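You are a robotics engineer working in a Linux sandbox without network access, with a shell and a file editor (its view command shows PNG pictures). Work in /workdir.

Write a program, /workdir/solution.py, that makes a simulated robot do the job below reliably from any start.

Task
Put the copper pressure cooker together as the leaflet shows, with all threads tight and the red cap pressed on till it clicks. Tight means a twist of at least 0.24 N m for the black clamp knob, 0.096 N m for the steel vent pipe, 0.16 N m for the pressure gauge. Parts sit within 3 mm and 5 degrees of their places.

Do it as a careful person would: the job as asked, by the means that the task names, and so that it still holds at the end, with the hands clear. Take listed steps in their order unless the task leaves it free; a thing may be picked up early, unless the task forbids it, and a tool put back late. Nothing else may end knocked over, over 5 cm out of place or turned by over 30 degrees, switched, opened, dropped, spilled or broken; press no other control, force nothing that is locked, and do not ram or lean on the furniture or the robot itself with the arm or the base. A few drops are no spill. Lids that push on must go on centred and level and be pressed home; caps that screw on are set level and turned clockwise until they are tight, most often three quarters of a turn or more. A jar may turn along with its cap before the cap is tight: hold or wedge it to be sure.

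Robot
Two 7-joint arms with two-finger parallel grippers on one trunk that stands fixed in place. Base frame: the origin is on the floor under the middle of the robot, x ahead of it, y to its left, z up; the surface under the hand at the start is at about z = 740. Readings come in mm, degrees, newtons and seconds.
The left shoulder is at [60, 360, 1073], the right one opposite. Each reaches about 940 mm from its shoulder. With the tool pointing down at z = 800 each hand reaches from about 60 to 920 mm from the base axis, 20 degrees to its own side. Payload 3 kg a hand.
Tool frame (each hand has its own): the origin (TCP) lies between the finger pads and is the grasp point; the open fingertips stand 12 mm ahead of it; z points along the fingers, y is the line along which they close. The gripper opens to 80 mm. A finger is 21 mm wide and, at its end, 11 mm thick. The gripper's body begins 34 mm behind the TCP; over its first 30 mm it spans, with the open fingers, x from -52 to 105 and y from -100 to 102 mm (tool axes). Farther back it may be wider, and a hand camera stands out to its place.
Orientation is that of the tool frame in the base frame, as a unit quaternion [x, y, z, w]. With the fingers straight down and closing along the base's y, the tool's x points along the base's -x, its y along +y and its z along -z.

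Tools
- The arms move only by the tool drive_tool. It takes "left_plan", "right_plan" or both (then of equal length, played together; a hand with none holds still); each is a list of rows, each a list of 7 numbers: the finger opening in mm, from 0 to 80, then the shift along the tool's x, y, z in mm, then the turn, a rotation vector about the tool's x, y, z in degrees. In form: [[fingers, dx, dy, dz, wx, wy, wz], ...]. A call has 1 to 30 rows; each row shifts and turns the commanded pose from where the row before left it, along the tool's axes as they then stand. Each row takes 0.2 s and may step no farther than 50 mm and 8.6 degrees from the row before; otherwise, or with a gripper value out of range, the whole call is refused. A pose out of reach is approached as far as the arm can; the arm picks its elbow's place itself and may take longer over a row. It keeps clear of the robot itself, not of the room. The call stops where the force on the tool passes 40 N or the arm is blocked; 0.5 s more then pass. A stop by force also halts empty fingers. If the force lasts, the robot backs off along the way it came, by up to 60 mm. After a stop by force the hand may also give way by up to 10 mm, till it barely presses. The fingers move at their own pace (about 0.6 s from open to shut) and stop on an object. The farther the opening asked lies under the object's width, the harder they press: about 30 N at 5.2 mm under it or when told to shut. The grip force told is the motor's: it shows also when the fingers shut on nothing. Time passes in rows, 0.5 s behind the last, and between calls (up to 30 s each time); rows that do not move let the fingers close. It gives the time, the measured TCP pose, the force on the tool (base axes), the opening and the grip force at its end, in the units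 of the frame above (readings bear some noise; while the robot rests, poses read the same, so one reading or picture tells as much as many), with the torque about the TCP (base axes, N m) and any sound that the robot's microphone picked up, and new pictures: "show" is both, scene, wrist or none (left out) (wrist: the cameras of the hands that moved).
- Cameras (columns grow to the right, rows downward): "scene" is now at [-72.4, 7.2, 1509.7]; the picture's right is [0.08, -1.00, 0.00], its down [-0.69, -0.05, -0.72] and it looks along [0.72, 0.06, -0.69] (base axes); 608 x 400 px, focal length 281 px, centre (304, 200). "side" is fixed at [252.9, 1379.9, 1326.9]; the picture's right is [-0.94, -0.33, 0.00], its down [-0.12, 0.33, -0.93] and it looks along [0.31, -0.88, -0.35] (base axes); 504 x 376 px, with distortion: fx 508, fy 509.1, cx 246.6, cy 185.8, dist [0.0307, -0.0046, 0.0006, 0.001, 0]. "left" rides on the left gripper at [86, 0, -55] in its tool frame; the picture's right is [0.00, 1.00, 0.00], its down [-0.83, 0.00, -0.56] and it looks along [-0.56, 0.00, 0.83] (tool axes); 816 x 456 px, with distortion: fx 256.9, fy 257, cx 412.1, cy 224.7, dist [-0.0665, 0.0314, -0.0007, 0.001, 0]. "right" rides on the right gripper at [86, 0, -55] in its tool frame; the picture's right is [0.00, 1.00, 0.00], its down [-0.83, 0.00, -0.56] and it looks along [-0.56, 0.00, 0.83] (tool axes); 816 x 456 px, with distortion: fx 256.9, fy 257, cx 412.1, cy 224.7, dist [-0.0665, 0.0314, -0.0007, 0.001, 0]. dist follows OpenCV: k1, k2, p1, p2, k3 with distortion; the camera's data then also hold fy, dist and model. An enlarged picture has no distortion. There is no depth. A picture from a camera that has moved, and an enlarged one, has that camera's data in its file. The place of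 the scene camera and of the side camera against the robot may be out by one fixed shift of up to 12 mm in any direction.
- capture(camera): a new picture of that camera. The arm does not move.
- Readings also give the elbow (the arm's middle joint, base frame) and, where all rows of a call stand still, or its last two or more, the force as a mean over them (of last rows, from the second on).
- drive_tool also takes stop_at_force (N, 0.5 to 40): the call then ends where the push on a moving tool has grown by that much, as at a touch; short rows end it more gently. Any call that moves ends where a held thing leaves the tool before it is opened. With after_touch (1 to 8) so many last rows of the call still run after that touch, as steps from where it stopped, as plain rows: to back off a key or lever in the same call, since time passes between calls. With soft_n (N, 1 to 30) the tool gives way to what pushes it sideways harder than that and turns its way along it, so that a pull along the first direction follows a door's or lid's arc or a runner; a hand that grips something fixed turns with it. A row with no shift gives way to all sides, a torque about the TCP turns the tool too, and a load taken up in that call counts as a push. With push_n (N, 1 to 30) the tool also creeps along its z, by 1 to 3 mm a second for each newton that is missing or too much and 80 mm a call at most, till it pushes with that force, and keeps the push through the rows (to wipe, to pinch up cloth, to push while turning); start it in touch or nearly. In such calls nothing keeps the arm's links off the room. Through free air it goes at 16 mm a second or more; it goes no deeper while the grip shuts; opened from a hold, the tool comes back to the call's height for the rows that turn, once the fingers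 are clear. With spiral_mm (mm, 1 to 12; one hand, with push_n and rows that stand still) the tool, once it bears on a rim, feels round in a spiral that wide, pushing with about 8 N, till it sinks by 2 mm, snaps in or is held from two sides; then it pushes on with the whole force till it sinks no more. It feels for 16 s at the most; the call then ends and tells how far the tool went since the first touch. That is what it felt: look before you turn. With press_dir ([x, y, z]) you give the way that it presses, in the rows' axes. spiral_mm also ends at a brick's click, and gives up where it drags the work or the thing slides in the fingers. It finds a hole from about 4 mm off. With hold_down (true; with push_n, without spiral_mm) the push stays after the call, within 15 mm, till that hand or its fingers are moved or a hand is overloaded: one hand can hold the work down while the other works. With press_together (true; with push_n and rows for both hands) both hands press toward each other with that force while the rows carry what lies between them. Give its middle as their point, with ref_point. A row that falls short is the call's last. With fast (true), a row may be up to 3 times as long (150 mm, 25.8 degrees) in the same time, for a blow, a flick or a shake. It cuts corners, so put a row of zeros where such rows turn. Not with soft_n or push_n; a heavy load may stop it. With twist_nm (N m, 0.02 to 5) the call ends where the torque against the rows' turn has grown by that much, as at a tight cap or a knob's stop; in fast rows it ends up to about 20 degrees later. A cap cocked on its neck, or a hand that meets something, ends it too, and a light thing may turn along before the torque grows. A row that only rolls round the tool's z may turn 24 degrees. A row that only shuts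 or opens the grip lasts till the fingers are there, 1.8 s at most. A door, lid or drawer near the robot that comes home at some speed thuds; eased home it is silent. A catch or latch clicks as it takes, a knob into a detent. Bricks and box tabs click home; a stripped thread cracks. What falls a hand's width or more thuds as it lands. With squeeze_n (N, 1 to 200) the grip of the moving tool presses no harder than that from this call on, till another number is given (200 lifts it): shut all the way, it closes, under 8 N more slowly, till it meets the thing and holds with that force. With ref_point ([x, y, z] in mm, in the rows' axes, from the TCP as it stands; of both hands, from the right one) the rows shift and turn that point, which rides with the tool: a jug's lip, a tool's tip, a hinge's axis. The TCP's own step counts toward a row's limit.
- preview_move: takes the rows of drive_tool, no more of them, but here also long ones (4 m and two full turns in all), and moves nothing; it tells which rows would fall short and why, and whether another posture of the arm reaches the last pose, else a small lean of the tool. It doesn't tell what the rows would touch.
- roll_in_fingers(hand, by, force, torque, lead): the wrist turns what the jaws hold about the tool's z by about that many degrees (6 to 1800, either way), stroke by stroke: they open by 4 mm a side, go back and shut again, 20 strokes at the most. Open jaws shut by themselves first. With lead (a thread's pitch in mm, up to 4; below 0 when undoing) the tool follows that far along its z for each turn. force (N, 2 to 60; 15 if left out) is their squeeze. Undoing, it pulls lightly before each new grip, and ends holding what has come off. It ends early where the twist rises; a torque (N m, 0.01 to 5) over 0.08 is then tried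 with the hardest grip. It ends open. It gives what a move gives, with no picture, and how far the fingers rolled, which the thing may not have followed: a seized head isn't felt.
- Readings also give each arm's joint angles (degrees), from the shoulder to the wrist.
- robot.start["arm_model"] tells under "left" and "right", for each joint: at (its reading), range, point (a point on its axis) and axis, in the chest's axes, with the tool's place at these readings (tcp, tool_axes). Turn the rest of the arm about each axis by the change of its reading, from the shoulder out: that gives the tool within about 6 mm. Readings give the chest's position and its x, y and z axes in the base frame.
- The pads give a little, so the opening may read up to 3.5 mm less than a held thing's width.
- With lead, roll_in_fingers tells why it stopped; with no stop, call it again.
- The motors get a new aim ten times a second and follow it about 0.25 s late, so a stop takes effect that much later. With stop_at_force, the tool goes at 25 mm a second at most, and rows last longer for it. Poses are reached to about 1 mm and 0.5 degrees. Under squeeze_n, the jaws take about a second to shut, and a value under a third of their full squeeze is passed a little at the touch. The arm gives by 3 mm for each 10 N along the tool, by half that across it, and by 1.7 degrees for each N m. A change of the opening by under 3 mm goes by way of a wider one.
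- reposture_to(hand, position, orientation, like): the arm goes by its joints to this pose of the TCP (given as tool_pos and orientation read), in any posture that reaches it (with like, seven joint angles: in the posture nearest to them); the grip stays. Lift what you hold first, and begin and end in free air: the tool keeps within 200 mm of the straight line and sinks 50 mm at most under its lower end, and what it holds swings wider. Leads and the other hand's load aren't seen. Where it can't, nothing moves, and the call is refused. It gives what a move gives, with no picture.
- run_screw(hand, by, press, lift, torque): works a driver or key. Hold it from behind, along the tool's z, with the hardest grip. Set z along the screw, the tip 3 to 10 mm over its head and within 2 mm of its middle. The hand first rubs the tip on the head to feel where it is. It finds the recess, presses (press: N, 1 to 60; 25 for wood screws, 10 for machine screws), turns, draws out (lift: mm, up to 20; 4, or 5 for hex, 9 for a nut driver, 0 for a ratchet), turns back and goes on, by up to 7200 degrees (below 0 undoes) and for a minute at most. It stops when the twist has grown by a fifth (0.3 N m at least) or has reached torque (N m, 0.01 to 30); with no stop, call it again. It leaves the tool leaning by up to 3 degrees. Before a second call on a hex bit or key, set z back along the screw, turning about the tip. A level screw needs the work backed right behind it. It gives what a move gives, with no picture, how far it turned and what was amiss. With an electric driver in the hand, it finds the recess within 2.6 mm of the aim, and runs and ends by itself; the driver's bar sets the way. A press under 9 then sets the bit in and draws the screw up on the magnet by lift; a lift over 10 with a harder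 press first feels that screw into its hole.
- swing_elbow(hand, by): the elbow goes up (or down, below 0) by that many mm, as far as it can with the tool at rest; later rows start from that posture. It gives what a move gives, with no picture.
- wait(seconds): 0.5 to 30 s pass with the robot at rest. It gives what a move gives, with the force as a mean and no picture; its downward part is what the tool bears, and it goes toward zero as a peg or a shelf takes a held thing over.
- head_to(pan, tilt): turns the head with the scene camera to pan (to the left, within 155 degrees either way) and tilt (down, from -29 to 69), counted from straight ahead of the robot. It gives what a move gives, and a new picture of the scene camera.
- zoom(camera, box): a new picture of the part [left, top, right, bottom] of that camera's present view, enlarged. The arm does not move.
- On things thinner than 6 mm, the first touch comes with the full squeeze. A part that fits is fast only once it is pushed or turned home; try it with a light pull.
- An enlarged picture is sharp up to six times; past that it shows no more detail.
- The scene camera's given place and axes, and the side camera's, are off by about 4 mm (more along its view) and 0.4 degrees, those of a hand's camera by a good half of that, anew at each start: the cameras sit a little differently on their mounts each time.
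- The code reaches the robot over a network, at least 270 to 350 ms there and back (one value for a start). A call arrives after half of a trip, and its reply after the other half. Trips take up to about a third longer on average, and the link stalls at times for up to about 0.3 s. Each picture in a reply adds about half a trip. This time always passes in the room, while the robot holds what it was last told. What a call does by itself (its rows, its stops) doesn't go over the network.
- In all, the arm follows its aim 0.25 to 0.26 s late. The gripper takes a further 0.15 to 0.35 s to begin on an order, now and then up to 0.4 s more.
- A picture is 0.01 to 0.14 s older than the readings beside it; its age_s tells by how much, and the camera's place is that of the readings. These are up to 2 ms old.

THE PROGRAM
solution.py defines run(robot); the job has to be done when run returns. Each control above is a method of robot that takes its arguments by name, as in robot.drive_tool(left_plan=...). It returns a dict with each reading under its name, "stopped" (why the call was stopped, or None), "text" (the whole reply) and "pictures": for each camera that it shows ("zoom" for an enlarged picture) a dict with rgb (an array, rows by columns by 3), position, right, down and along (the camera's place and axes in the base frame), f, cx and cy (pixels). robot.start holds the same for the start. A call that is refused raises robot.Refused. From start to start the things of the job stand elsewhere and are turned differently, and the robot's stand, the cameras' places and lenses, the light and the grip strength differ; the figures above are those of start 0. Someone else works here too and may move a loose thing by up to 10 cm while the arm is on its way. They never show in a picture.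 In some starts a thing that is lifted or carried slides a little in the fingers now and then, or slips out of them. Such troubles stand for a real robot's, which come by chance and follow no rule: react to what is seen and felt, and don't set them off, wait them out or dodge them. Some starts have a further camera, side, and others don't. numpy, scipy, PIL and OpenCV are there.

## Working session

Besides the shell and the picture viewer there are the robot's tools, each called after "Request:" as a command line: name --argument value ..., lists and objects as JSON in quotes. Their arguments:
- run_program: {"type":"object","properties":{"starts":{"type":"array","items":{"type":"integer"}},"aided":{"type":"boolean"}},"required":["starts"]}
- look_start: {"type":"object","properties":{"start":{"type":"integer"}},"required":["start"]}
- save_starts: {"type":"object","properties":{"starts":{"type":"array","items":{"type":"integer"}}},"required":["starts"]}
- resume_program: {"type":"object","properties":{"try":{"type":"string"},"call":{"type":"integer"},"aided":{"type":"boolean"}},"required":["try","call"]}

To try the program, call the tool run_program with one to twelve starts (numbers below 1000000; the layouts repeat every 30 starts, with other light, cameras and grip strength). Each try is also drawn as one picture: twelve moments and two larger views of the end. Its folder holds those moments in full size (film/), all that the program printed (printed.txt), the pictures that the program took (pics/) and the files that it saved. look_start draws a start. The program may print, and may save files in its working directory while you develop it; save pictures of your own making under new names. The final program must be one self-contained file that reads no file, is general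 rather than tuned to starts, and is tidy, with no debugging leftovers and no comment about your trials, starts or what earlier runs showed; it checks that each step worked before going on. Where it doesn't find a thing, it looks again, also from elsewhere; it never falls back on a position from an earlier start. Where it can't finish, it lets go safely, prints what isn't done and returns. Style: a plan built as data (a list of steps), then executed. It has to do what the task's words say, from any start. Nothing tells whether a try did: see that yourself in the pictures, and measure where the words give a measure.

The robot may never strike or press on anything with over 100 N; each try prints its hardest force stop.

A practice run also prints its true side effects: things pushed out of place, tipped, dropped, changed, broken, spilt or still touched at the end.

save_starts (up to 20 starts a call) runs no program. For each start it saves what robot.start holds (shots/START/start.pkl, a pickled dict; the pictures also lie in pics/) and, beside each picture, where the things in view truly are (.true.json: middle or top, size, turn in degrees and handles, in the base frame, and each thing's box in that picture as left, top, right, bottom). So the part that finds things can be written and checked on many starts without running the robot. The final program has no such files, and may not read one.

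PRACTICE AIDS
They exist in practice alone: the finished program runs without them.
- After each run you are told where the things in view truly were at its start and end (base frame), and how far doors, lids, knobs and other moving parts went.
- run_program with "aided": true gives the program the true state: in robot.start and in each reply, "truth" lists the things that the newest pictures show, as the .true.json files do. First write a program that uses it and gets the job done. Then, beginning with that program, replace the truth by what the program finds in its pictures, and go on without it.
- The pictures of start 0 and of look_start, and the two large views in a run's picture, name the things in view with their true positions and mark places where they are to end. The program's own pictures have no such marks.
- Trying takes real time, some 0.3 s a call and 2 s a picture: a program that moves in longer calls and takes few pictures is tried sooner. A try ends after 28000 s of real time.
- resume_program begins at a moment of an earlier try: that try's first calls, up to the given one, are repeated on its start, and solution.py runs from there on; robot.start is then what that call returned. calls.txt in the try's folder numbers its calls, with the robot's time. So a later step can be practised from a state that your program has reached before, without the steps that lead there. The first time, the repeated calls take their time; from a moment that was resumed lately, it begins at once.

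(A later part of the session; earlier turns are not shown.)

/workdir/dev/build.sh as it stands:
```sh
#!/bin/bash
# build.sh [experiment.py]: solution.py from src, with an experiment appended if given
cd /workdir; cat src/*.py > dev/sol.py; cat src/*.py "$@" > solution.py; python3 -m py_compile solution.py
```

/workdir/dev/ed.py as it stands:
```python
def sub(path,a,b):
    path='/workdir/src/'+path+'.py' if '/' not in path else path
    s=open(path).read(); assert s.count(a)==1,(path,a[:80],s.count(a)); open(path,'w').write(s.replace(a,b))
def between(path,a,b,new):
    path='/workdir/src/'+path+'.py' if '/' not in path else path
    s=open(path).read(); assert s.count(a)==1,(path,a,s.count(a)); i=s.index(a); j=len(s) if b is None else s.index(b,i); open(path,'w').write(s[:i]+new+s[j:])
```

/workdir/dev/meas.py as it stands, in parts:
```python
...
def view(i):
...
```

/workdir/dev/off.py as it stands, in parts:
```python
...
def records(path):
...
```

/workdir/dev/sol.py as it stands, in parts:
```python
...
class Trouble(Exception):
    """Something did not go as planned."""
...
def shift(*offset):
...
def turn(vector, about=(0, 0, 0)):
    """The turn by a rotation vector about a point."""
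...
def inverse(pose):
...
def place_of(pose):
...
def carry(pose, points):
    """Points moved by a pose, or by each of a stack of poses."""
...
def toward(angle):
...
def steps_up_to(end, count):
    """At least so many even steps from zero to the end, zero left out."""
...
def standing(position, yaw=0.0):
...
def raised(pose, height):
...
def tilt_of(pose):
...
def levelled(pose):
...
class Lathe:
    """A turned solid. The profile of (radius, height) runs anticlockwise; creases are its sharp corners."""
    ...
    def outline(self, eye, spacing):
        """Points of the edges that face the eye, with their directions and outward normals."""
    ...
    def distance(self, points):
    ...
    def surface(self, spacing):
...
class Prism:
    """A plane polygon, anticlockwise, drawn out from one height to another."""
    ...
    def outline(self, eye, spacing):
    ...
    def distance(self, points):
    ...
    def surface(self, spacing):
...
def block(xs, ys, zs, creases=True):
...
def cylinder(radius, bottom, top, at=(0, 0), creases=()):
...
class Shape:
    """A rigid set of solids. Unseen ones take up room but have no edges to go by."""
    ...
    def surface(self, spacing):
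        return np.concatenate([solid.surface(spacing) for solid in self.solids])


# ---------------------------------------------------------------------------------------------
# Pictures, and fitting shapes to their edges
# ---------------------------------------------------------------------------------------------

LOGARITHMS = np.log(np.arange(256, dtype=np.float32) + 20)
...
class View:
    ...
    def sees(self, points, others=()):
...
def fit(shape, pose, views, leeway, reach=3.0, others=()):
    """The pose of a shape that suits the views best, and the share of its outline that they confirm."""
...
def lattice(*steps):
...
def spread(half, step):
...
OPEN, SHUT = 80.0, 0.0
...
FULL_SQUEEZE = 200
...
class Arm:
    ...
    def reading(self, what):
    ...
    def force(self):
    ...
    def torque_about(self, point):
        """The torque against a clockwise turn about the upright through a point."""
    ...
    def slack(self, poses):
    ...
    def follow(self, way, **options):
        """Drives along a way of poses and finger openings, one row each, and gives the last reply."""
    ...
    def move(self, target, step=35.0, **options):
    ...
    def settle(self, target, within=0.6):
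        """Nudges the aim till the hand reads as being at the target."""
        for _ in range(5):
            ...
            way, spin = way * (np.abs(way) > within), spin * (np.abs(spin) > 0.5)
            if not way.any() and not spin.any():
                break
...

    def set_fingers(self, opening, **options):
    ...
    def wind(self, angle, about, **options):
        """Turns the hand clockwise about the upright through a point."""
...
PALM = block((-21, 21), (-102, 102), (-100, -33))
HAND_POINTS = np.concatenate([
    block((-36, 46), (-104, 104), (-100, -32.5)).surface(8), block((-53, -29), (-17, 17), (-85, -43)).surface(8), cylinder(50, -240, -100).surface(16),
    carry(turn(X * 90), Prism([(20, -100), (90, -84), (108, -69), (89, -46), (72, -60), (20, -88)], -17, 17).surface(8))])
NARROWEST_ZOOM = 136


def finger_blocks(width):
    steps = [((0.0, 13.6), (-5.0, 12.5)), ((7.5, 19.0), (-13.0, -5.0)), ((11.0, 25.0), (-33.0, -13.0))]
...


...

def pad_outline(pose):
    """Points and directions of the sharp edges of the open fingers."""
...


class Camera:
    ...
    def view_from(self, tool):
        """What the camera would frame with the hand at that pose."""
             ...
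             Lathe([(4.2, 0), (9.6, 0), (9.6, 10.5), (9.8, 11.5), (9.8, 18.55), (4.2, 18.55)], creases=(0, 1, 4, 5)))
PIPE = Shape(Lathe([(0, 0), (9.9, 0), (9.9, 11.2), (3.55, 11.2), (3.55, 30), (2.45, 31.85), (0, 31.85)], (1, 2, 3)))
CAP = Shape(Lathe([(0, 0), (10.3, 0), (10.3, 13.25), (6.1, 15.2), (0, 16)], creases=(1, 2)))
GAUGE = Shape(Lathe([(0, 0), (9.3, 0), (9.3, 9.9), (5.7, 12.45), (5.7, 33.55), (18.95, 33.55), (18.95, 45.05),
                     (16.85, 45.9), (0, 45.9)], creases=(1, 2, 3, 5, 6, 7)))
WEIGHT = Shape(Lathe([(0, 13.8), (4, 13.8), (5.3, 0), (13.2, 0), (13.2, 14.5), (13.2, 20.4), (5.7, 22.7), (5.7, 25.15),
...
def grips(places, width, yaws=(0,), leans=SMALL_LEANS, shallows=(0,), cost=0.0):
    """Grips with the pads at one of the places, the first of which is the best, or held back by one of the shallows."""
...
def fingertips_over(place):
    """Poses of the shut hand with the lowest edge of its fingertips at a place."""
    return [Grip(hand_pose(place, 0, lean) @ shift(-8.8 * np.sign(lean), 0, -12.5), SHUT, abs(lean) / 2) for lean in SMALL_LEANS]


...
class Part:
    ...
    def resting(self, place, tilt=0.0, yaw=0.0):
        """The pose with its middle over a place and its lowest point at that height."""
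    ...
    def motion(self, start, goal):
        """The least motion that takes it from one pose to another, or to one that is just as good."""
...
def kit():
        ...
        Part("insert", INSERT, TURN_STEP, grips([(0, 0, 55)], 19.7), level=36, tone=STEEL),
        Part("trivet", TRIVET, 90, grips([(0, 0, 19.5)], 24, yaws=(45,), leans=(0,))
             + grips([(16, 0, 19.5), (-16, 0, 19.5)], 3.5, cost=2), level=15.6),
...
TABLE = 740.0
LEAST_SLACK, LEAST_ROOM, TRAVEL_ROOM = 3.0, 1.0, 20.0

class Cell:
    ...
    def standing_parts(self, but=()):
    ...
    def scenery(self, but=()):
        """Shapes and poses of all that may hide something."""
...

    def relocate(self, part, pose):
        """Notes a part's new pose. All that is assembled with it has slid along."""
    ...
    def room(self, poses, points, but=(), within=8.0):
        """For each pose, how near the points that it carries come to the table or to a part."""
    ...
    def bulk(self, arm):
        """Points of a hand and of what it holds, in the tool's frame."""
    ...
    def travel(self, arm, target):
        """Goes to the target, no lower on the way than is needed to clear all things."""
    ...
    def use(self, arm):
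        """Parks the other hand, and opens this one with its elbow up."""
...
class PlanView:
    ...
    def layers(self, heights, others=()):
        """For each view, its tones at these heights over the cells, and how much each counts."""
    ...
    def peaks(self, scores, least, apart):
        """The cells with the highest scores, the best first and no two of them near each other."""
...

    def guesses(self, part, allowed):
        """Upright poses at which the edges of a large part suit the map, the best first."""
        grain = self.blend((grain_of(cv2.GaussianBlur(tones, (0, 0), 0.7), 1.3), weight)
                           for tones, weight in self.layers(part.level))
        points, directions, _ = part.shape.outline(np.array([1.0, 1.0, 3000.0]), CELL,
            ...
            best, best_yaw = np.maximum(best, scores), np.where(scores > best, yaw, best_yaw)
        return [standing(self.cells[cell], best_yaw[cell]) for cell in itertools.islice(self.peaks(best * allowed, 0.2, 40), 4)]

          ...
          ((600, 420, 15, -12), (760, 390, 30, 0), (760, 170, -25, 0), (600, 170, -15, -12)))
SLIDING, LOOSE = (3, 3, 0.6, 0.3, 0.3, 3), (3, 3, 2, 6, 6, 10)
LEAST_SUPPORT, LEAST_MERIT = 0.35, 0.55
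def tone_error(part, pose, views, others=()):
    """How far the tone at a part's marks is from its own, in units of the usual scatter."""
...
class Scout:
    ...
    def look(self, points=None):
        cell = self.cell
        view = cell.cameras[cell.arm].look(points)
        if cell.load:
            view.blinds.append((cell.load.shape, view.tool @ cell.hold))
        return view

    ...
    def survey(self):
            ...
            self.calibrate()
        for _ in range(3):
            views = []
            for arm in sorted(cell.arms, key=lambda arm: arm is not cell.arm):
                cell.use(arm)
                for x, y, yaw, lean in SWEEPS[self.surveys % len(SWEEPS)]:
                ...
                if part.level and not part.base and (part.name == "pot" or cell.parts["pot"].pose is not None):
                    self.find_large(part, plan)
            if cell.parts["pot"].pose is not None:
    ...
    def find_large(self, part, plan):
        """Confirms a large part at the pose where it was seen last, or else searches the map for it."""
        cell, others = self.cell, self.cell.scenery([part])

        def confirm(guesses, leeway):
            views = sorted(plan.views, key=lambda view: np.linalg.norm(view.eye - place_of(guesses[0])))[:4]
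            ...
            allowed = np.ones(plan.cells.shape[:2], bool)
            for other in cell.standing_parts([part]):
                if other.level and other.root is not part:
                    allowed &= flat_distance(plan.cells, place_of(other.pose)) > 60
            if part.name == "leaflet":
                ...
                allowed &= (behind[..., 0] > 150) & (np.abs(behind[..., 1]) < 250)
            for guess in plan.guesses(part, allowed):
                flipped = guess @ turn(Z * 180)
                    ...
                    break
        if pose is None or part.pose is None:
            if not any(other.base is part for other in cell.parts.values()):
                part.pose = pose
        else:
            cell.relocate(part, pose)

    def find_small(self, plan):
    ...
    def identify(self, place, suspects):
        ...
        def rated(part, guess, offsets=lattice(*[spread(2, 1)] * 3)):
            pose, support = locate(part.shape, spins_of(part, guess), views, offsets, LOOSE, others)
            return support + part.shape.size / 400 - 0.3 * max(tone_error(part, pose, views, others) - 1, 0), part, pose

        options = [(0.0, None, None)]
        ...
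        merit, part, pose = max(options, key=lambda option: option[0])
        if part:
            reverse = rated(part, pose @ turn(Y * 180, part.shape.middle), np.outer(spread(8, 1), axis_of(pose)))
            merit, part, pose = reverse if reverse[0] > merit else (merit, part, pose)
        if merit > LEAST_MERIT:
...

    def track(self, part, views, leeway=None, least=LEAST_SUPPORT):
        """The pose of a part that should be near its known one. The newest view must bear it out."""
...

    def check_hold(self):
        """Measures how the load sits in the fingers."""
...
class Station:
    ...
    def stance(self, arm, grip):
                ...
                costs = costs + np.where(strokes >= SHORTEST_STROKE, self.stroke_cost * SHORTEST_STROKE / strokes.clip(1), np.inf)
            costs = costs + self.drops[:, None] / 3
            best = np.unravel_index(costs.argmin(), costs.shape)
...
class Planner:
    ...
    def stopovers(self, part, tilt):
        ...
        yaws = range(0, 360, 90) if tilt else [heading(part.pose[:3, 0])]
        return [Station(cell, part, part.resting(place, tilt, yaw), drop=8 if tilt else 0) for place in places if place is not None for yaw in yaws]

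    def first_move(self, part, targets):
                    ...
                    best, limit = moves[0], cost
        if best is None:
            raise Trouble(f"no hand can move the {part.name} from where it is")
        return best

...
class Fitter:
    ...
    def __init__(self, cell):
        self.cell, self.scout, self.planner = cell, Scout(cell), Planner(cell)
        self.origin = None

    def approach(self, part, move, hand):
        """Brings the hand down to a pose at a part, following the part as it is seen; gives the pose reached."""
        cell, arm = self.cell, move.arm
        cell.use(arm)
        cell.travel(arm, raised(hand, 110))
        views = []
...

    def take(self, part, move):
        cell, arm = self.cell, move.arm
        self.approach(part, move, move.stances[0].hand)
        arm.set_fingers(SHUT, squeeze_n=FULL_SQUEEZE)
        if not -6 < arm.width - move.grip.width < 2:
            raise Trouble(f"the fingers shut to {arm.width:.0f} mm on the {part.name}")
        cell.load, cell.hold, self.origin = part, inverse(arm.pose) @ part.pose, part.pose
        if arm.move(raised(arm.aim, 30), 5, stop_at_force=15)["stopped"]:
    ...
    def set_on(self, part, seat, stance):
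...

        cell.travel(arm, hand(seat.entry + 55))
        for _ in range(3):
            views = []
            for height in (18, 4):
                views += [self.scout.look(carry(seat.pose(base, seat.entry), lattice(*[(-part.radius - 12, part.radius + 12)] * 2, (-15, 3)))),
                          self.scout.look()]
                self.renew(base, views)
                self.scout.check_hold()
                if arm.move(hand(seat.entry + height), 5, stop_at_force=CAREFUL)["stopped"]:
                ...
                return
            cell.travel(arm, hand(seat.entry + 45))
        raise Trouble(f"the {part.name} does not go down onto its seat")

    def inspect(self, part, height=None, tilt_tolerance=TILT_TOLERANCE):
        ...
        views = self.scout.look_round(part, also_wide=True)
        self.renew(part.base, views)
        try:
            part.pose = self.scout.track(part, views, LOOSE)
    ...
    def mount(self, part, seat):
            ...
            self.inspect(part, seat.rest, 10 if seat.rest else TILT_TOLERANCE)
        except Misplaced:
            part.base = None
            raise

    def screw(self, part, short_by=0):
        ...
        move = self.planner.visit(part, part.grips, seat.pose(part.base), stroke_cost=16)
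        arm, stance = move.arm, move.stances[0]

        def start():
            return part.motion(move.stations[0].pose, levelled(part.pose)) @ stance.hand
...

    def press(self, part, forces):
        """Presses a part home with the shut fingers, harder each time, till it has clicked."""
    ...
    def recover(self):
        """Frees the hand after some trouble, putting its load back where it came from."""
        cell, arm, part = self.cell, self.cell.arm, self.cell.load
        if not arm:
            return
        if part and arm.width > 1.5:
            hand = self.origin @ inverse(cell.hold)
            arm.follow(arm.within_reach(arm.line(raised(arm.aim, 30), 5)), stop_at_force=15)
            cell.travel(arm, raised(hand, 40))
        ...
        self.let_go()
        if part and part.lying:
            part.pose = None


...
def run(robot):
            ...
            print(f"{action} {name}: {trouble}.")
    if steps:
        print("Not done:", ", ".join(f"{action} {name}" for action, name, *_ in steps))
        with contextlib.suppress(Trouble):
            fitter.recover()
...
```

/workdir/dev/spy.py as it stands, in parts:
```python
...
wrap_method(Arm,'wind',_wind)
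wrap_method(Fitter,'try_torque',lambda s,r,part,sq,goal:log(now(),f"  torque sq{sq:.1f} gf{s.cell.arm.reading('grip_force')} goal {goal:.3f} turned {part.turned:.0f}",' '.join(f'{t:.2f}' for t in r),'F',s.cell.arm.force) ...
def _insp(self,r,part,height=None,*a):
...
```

View /workdir/v/a.jpg

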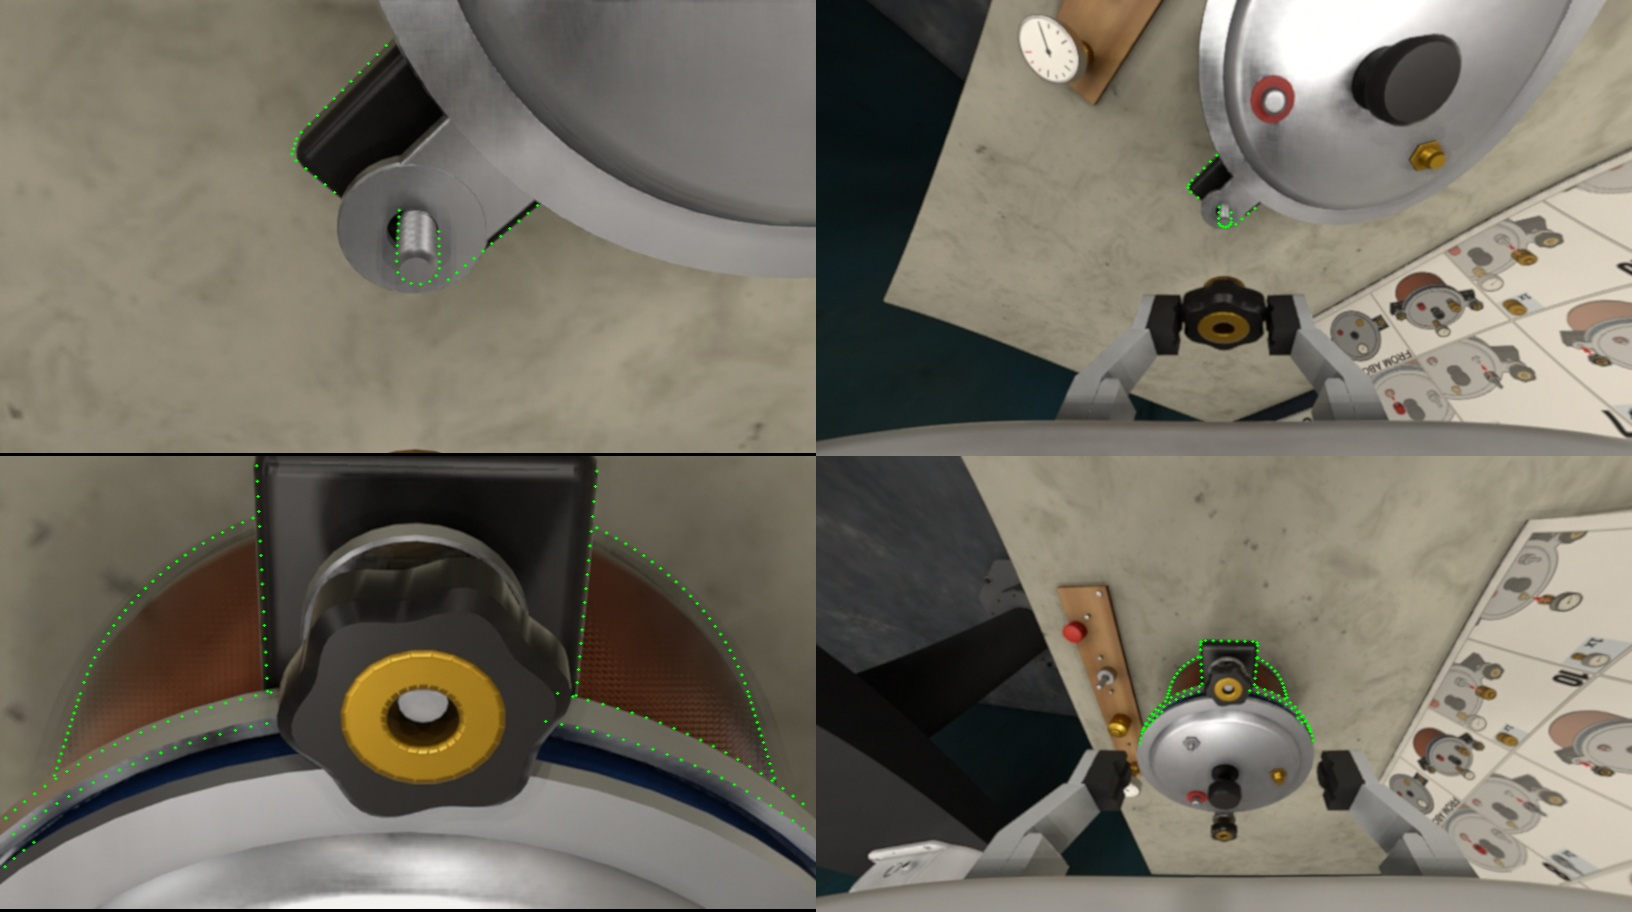

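```bash
cd /workdir/dev
python3 - <<'E'
from ed import *
between('e_camera','HAND_POINTS = ','NARROWEST_ZOOM','''HAND = Shape(block((-34, 34), (-102, 102), (-62, -33)), block((-34, 34), (-108, 108), (-100, -62)),
             block((-56, 46), (-79, 79), (-100, -39)), cylinder(50, -240, -100))
HAND_POINTS = np.concatenate([
    HAND.skin(9), carry(turn(X * 90), Prism([(46, -100), (90, -84), (108, -69), (89, -46), (72, -60), (46, -75)], -17, 17).surface(8))])
''')
between('e_camera','def finger_blocks','def pad_outline','''def finger_blocks(width, half=9.3, steps=((0, 13.6, -5, 12.5), (7.5, 19, -13, -5), (11, 25, -33, -13))):
    return [block((-half, half), side * (width / 2 + np.array(step[:2])), step[2:]) for side in (1, -1) for step in steps]


@functools.lru_cache(32)
def finger_points(width):
    """Points round the room that the fingers take up."""
    return Shape(*finger_blocks(width, 11, ((0, 12, -1.5, 12.3), (0, 22.3, -33, -1.5)))).skin(4.5)


''')
sub('b_solids','''        return np.concatenate([solid.surface(spacing) for solid in self.solids])
''','''        return np.concatenate([solid.surface(spacing) for solid in self.solids])

    def skin(self, spacing):
        """The points of the surface that are not inside another solid."""
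        points = self.surface(spacing)
        return points[self.distance(points, 1) > -0.5]
''')
sub('f_parts','shift(-8.8 * np.sign(lean), 0, -12.5)','shift(-10.5 * np.sign(lean), 0, -12)')
sub('f_parts','grips([(0, 0, 19.5)], 24, yaws','grips([(0, 0, 19.5)], 25, yaws')
E
./build.sh; python3 -c "
from sol import *
print(len(HAND_POINTS),len(finger_points(30)))"
cat > t3.py <<'E'
from off import *
ims=[]
for f in ('024_start4','025_start0'):
  for r in records(f'/workdir/runs/{f}/views.pkl'):
    if r['tag']=='identify': print(f,r['n'],r['place'],r['suspects'])
E
python3 t3.py; ls ../runs/023_start17 | head -30
```

```text
2547 744
024_start4 31 [827.5 365.  740. ] ['first knob', 'second knob', 'vent pipe', 'cap', 'gauge', 'weight']
024_start4 35 [587.5 195.  740. ] ['second knob', 'vent pipe', 'cap', 'gauge', 'weight']
024_start4 39 [682.5 302.5 740. ] ['second knob', 'vent pipe', 'cap', 'gauge']
024_start4 43 [595. 130. 740.] ['vent pipe', 'cap', 'gauge']
024_start4 48 [632.5 -80.  747.6] ['vent pipe', 'gauge']
024_start4 52 [695. 370. 740.] ['vent pipe']
025_start0 31 [585. 370. 740.] ['first knob', 'second knob', 'vent pipe', 'cap', 'gauge', 'weight']
025_start0 35 [737.5 507.5 740. ] ['second knob', 'vent pipe', 'cap', 'gauge', 'weight']
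025_start0 39 [597.5 115.  747.6] ['vent pipe', 'cap', 'gauge', 'weight']
025_start0 43 [577.5 255.  747.6] ['vent pipe', 'cap', 'gauge']
025_start0 47 [597.5 197.5 747.6] ['vent pipe', 'gauge']
025_start0 51 [600.   17.5 747.6] ['gauge']
calls.txt
film
film.png
pics
printed.txt
solution.py
```

```bash
cd /workdir/dev; python3 - <<'E'
from ed import *
# arm
sub('d_arm','''        """Nudges the aim till the hand reads as being at the target."""''','''        """Nudges the aim till the hand reads as being at the target, or bears on something."""''')
sub('d_arm','''            if not way.any() and not spin.any():''','''            if not way.any() and not spin.any() or max(np.hypot(*self.force[:2]), self.force[2]) > 3:''')
# parts
sub('f_parts','''PIPE = Shape(Lathe([(0, 0), (9.9, 0), (9.9, 11.2), (3.55, 11.2), (3.55, 30), (2.45, 31.85), (0, 31.85)], (1, 2, 3)))
CAP = Shape(Lathe([(0, 0), (10.3, 0), (10.3, 13.25), (6.1, 15.2), (0, 16)], creases=(1, 2)))
GAUGE = Shape(Lathe([(0, 0), (9.3, 0), (9.3, 9.9), (5.7, 12.45), (5.7, 33.55), (18.95, 33.55), (18.95, 45.05),
                     (16.85, 45.9), (0, 45.9)], creases=(1, 2, 3, 5, 6, 7)))''',
'''PIPE = Shape(Lathe([(0, 8), (2.8, 8), (2.8, 0), (9.9, 0), (9.9, 11.2), (3.55, 11.2), (3.55, 30), (2.45, 31.85), (0, 31.85)],
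                   creases=(2, 3, 4, 5)))
CAP = Shape(Lathe([(0, 7), (6.2, 7), (6.2, 0), (10.3, 0), (10.3, 13.25), (6.1, 15.2), (0, 16)], creases=(2, 3, 4)))
GAUGE = Shape(Lathe([(0, 9), (5, 9), (5, 0), (9.3, 0), (9.3, 9.9), (5.7, 12.45), (5.7, 33.55), (18.95, 33.55), (18.95, 45.05),
                     (16.85, 45.9), (0, 45.9)], creases=(2, 3, 4, 5, 7, 8, 9)))''')
# cell
sub('g_cell','''    def relocate(self, part, pose):''','''    def landmark(self, part):
        """What shows best where a part is: the lid, for the pot that it covers."""
        lid = self.parts["lid"]
        return lid if lid.base is part else part

    def relocate(self, part, pose):''')
sub('g_cell','LEAST_SLACK, LEAST_ROOM, TRAVEL_ROOM = 3.0, 1.0, 20.0','LEAST_SLACK, LEAST_ROOM, TRAVEL_ROOM = 3.0, 1.2, 20.0')
# plan view
sub('h_plan_view','''    def guesses(self, part, allowed):
        """Upright poses at which the edges of a large part suit the map, the best first."""''','''    def guesses(self, part, allowed, height):
        """Upright poses, so high over the table, at which the edges of a large part suit the map, the best first."""''')
sub('h_plan_view','self.layers(part.level))','self.layers(part.level + height))')
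sub('h_plan_view','standing(self.cells[cell], best_yaw[cell]) for cell in itertools.islice(self.peaks(best * allowed, 0.2, 40), 4)]','''standing(self.cells[cell] + Z * height, best_yaw[cell])
                for cell in itertools.islice(self.peaks(best * allowed, 0.2, 40), 4)]''')
# scout
sub('i_scout','self.find_large(part, plan)','self.find_large(cell.landmark(part), plan)')
sub('i_scout','''        cell, others = self.cell, self.cell.scenery([part])

        def confirm''','''        cell = self.cell
        assembly = [other for other in cell.parts.values() if other.root is part.root]
        others = cell.scenery(assembly)

        def confirm''')
sub('i_scout','''            for other in cell.standing_parts([part]):
                if other.level and other.root is not part:
''','''            for other in cell.standing_parts(assembly):
                if other.level:
''')
sub('i_scout','plan.guesses(part, allowed):','plan.guesses(part, allowed, part.pose[2, 3] - TABLE if part.base else 0.0):')
sub('i_scout','''        if pose is None or part.pose is None:
            if not any(other.base is part for other in cell.parts.values()):
                part.pose = pose
        else:
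            cell.relocate(part, pose)
''','''        if len(assembly) == 1:
            part.pose = pose
        elif pose is not None:
            cell.relocate(part, pose)
''')
sub('i_scout','''            return support + part.shape.size / 400 - 0.3 * max(tone_error(part, pose, views, others) - 1, 0), part, pose
''','''            doubts = (0.3 * max(tone_error(part, pose, views, others) - 1, 0) + 0.03 * (tilt_of(pose) > 10)
                      + 0.04 * max(abs(cell.room(pose, part.points)[0]) - 0.8, 0))
            return support + part.shape.size / 400 - doubts, part, pose
''')
between('i_scout','    def track(self','    def check_hold','''    def track(self, part, views, leeway=None):
        """The pose of a part that should be near its known one. The newest view that shows it must bear it out."""
        others = self.cell.scenery([part])
        guess = levelled(part.pose) if tilt_of(part.pose) < 2 and not part.base else part.pose
        leeway = leeway or (SLIDING if tilt_of(guess) < 2 else LOOSE)
        offsets = lattice(spread(8, 2), spread(8, 2), spread(leeway[2] * 2 // 2 * 2, 2))
        pose, support = locate(part.shape, spins_of(part, guess), views, offsets, leeway, others)
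        newest = [view for view in views if len(view.outline(part.shape, pose, others)[0]) > 40][-1:] or views[-1:]
        if min(support, fit(part.shape, pose, newest, [0.05] * 6, 0.7, others)[1] * 1.4) < LEAST_SUPPORT:
            raise Trouble(f"the {part.name} is not where it was")
        return pose

    def look_past_load(self, part, hand):
        """A view of a part from beside it, in case the load hides it from the hand at that pose."""
        cell, arm = self.cell, self.cell.arm
        points = carry(part.pose, part.points[::5])

        def shown(tool):
            return np.mean(cell.cameras[arm].view_from(tool).sees(points, [(cell.load.shape, tool @ cell.hold)]))

        if shown(hand) > 0.3:
            return []
        aside = np.array([shift(170 * toward(angle)) @ hand for angle in np.arange(0.0, 360, 30)])
        aside = aside[(arm.slack(aside) > LEAST_SLACK) & (cell.room(aside, cell.bulk(arm), within=TRAVEL_ROOM) >= TRAVEL_ROOM)]
        cell.travel(arm, max([hand, *aside], key=shown))
        return [self.look_at(part)]

''')
sub('i_scout','SLIDING, LOOSE = (3, 3, 0.6, 0.3, 0.3, 3), (3, 3, 2, 6, 6, 10)','SNUG, SLIDING, LOOSE = (1, 1, 0.3, 0.1, 0.1, 0.3), (3, 3, 0.6, 0.3, 0.3, 3), (3, 3, 2, 6, 6, 10)')
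# planner
sub('j_planner','costs + self.drops[:, None] / 3','costs + self.drops[:, None] / 1.5')
sub('j_planner','''        return [Station(cell, part, part.resting(place, tilt, yaw), drop=8 if tilt else 0) for place in places if place is not None for yaw in yaws]''',
'''        return [Station(cell, part, part.resting(place, tilt, yaw), drop=14 if part.lying else 0)
                for place in places if place is not None for yaw in yaws]''')
# fitter
sub('k_fitter','        self.origin = None\n','        self.origin = self.grip = None\n')
sub('k_fitter','''        cell, arm = self.cell, move.arm
        cell.use(arm)
        cell.travel(arm, raised(hand, 110))''','''        cell, arm, self.grip = self.cell, move.arm, move.grip
        cell.use(arm)
        cell.travel(arm, raised(hand, 110))''')
sub('k_fitter','''    def take(self, part, move):''','''    def renew_base(self, base, part, views):
        """Takes the pose of the thing that a part goes on from new views."""
        landmark = self.cell.landmark(base)
        self.renew(base if landmark is part else landmark, views)
        if landmark not in (base, part):
            base.pose = fit(base.shape, base.pose, views, SNUG, 2, self.cell.scenery([base]))[0]

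    def take(self, part, move):''')
sub('k_fitter','''        cell.travel(arm, hand(seat.entry + 55))
        for _ in range(3):
            views = []
            for height''','''        for _ in range(3):
            views = self.scout.look_past_load(base, hand(seat.entry + 50))
            cell.travel(arm, hand(seat.entry + 50))
            for height''')
sub('k_fitter','''                self.renew(base, views)
''','''                self.renew_base(base, part, views)
''')
sub('k_fitter','''                return
            cell.travel(arm, hand(seat.entry + 45))
''','''                return
''')
sub('k_fitter','        self.renew(part.base, views)\n','        self.renew_base(part.base, part, views)\n')
between('k_fitter','''        def start():''','    def press(self','''        start = self.approach(part, move, part.motion(move.stations[0].pose, levelled(part.pose)) @ stance.hand)
        start = inverse(part.pose) @ start

        def height():
            return part.pose[2, 3] - seat.pose(part.base)[2, 3]

        def go_back(angle):
            arm.set_fingers(move.grip.opening)
            arm.wind(-angle, place_of(part.pose))
            arm.settle(part.pose @ start, 0.9)

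        def run_down(total):
            for angle in np.diff(steps_up_to(total, total / (stance.stroke - 1)), prepend=0):
                lead = np.clip(height(), 0, thread.pitch * angle / 360)
                self.shut(part, light)
                arm.follow([raised(arm.aim, -max(lead, 0.5))])
                arm.wind(angle, place_of(part.pose))
                part.turned, part.pose = part.turned + angle, raised(part.pose, -lead)
                go_back(angle)

        part.turned = min(part.turned, thread.turn - 360 * (height() - 1.8) / thread.pitch)
        if part.turned < thread.turn - short_by:
            run_down(thread.turn - short_by - part.turned + 20)
        if short_by:
            self.let_go()
            return self.inspect(part, seat.place[2] + thread.pitch * short_by / 360)
        for _ in range(8):
            self.shut(part, firm)
            turned, torque = self.try_torque(part, goal)
            if torque >= goal:
                self.let_go()
                return self.inspect(part)
            go_back(turned)
            if torque < 0.5 * goal:
                run_down(200)
            else:
                firm *= 1.18
        raise Trouble(f"the {part.name} does not get tight")

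    def try_torque(self, part, goal):
        """Turns in small steps till the torque reaches the goal or stays low.

        Gives the turn, and the highest mean of two readings in a row.
        """
        arm, torques, highest = self.cell.arm, [], 0.0
        while len(torques) < SHORTEST_STROKE // TRIAL_STEP and highest < goal and (len(torques) < 5 or highest > 0.3 * goal):
            arm.follow([turn(-Z * TRIAL_STEP, place_of(part.pose)) @ arm.aim])
            torques.append(arm.torque_about(place_of(part.pose)))
            highest = max(highest, sum(torques[-2:]) / 2)
        return TRIAL_STEP * len(torques), highest

''')
sub('k_fitter','''        arm, stance = move.arm, move.stances[0]

        start''','''        arm, stance = move.arm, move.stances[0]
        start''')
sub('k_fitter','''    def take(self, part, move):
        cell, arm = self.cell, move.arm
        self.approach(part, move, move.stances[0].hand)
        arm.set_fingers(SHUT, squeeze_n=FULL_SQUEEZE)
        if not -6 < arm.width - move.grip.width < 2:
            raise Trouble(f"the fingers shut to {arm.width:.0f} mm on the {part.name}")
''','''    def shut(self, part, squeeze):
        arm = self.cell.arm
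        arm.set_fingers(SHUT, squeeze_n=squeeze)
        if not max(self.grip.width - 6, 0.8) < arm.width < self.grip.width + 2.5:
            raise Trouble(f"the fingers shut to {arm.width:.0f} mm on the {part.name}")

    def take(self, part, move):
        cell, arm = self.cell, move.arm
        self.approach(part, move, move.stances[0].hand)
        self.shut(part, FULL_SQUEEZE)
''')
sub('k_fitter','''        """Frees the hand after some trouble, putting its load back where it came from."""''','''        """Frees the hand after some trouble, putting its load back where it came from. The last grip falls out of favour."""''')
sub('k_fitter','''        if not arm:
            return
''','''        if not arm:
            return
        if self.grip:
            self.grip.cost += 1.5
''')
sub('j_planner','''        if best is None:
            raise''','''        if best is None:
            part.pose = None
            raise''')
sub('/workdir/dev/spy.py','''wrap_method(Fitter,'try_torque',lambda s,r,part,sq,goal:log(now(),f"  torque sq{sq:.1f} gf{s.cell.arm.reading('grip_force')} goal {goal:.3f} turned {part.turned:.0f}",' '.join(f'{t:.2f}' for t in r),'F',s.cell.arm.force))''',
'''TQ=[]
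wrap_method(Arm,'torque_about',lambda s,r,p:TQ.append(r))
wrap_method(Fitter,'try_torque',lambda s,r,part,goal:log(now(),f"  torque {r[1]:.3f} gf{s.cell.arm.reading('grip_force')} goal {goal:.3f} turned {part.turned:.0f}",' '.join(f'{t:.2f}' for t in TQ[-r[0]//TRIAL_STEP:]),'F',s.cell.arm.force))''')
E
./build.sh; (python3 mock.py 0 1 2 4 17 > /tmp/m1.txt 2>&1 &  python3 mock.py 9 10 11 12 13 > /tmp/m2.txt 2>&1; wait; cat /tmp/m1.txt /tmp/m2.txt)
```

```text
0 [740. 146.] 52s |tri l0/0d36(26) |ins r25/25(7) |rin l0/0d2(2) |lid r16/16(3) |fir l0/0s165(1) Sl0s240(3) |sec l0/0s165(1) Sl0s240(4) |ven l0/0s105(4) Sl0s105(7) |cap l0/0(1) Pl0(0) |gau l0/0s165(1) Sl0s240(4) |wei l8/8(1)
1 [740.   4.] 52s |tri l0/0d36(29) |ins r25/25(4) |rin [aside first knob l8/0(1) ] l0/0d2(2) |lid r0/0(1) |fir l0/0s165(1) Sl0s240(4) |sec l16/16s105(4) Sr0s240(4) |ven l0/0s105(2) Sl0s105(7) |cap l0/0(1) Pl0(0) |gau l8/8s75(3) Sl16s120(9) |wei l8/8(1)
2 [776. -31.] 59s |tri l25/25d52(44) |ins r35/35(5) >[ 810. -492.]T0 r0/0(0) |rin l0/0d2(3) |lid r0/0(1) |fir l0/0s165(1) Sl0s240(4) |sec l25/25s45(7) Sr0s240(4) |ven l0/0s105(2) Sl0s105(7) |cap r0/0(1) Pr0(0) |gau r16/16s75(4) Sr25s105(11) |wei r1/25(4)
4 [776.  40.] 61s |tri l8/8d40(32) |ins r35/35(7) >[ 810. -468.]T0 r8/8(1) |rin l0/0d2(2) |lid r8/8(2) |fir l0/0s165(1) Sl0s240(4) |sec l16/16s75(4) Sr0s240(4) |ven l0/0s105(2) Sl0s105(7) |cap l20/8(3) Pl0(0) |gau l16/16s90(4) Sl16s90(10) |wei r45/45(8)
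17 [740. 146.] 147s |tri l16/16d46(37) |ins r35/35(6) >[738. -72.]T0 l8/8(1) |rin l0/0d2(2) |lid r16/16(3) |fir l0/0s165(1) Sl0s240(3) |sec l0/0s165(1) Sl0s240(4) |ven l0/0s105(2) Sl0s105(7) |cap l0/0(1) Pl0(0) |gau l65/25(11) >[630. 504.]T90 l45/45s60(8) Sl0s240(4) |wei l0/0(0)
9 [740. 146.] 48s |tri l16/16d46(37) |ins r25/25(4) |rin l0/0d2(2) |lid r16/16(3) |fir l0/0s165(1) Sl0s240(3) |sec l0/0s165(1) Sl0s240(4) |ven l0/0s105(2) Sl0s105(7) |cap l0/0(1) Pl0(0) |gau l0/0s165(1) Sl0s240(4) |wei l8/8(1)
10 [740. 146.] 51s |tri l0/0d36(25) |ins r35/35(6) >[ 810. -384.]T0 r16/16(3) |rin l0/0d2(2) |lid r16/16(3) |fir l0/0s165(1) Sl0s240(3) |sec l0/0s165(1) Sl0s240(4) |ven l0/0s105(2) Sl0s105(7) |cap l0/0(1) Pl0(0) |gau l0/0s165(1) Sl0s240(4) |wei l0/0(0)
11 [740.  75.] 41s |tri l8/8d40(32) |ins r16/16(4) |rin l0/0d2(2) |lid r8/8(2) |fir l0/0s165(1) Sl0s240(4) |sec l0/0s165(1) Sl0s240(4) |ven l0/0s105(2) Sl0s105(7) |cap l0/0(0) Pl0(0) |gau l0/0s165(1) Sl0s240(3) |wei l0/0(0)
12 [740. 146.] 54s |tri l0/0d36(25) |ins r35/35(7) >[ 810. -396.]T0 r16/16(3) |rin l0/0d2(2) |lid l16/16(2) |fir l0/0s165(1) Sl0s240(3) |sec l0/0s165(1) Sl0s240(4) |ven l0/0s105(2) Sl0s105(7) |cap l0/0(2) Pl0(0) |gau l0/0s165(1) Sl0s240(4) |wei l8/8(1)
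13 [740.   4.] 59s |tri l0/0d36(28) |ins r16/16(3) |rin [aside first knob l9/0(1) ] l0/0d2(2) |lid r0/0(1) |fir [aside weight l0/0(0) ] l0/0s165(1) Sl0s240(4) |sec r0/0s165(1) Sr0s240(4) |ven r0/0s105(2) Sr0s105(7) |cap r16/16(4) Pr0(0) |gau r16/16s105(3) Sl16s120(9) |wei l0/0(0)
```

```bash
cd /workdir/dev; python3 - <<'E'
from ed import *
sub('k_fitter','''        if part and part.lying:
            part.pose = None
''','''        if part:
            part.pose = None
''')
sub('k_fitter','''        except Misplaced:
            part.base = None
            raise
''','''        except Misplaced as fault:
            if self.planner.cheapest(part.grips, [Station(cell, part, part.pose)]).arm:
                part.base = None
                raise
            self.faults.append(f"{fault}, where the fingers can't get at it")
''')
sub('k_fitter','        self.origin = self.grip = None\n','        self.origin, self.grip, self.faults = None, None, []\n')
sub('l_plan','''    if steps:
        print("Not done:", ", ".join(f"{action} {name}" for action, name, *_ in steps))
''','''    if steps or fitter.faults:
        print("Not done:", "; ".join(fitter.faults + [f"{action} {name}" for action, name, *_ in steps]))
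    if steps:
''')
E
./build.sh dev/spy.py
```

```text
(no output)
```

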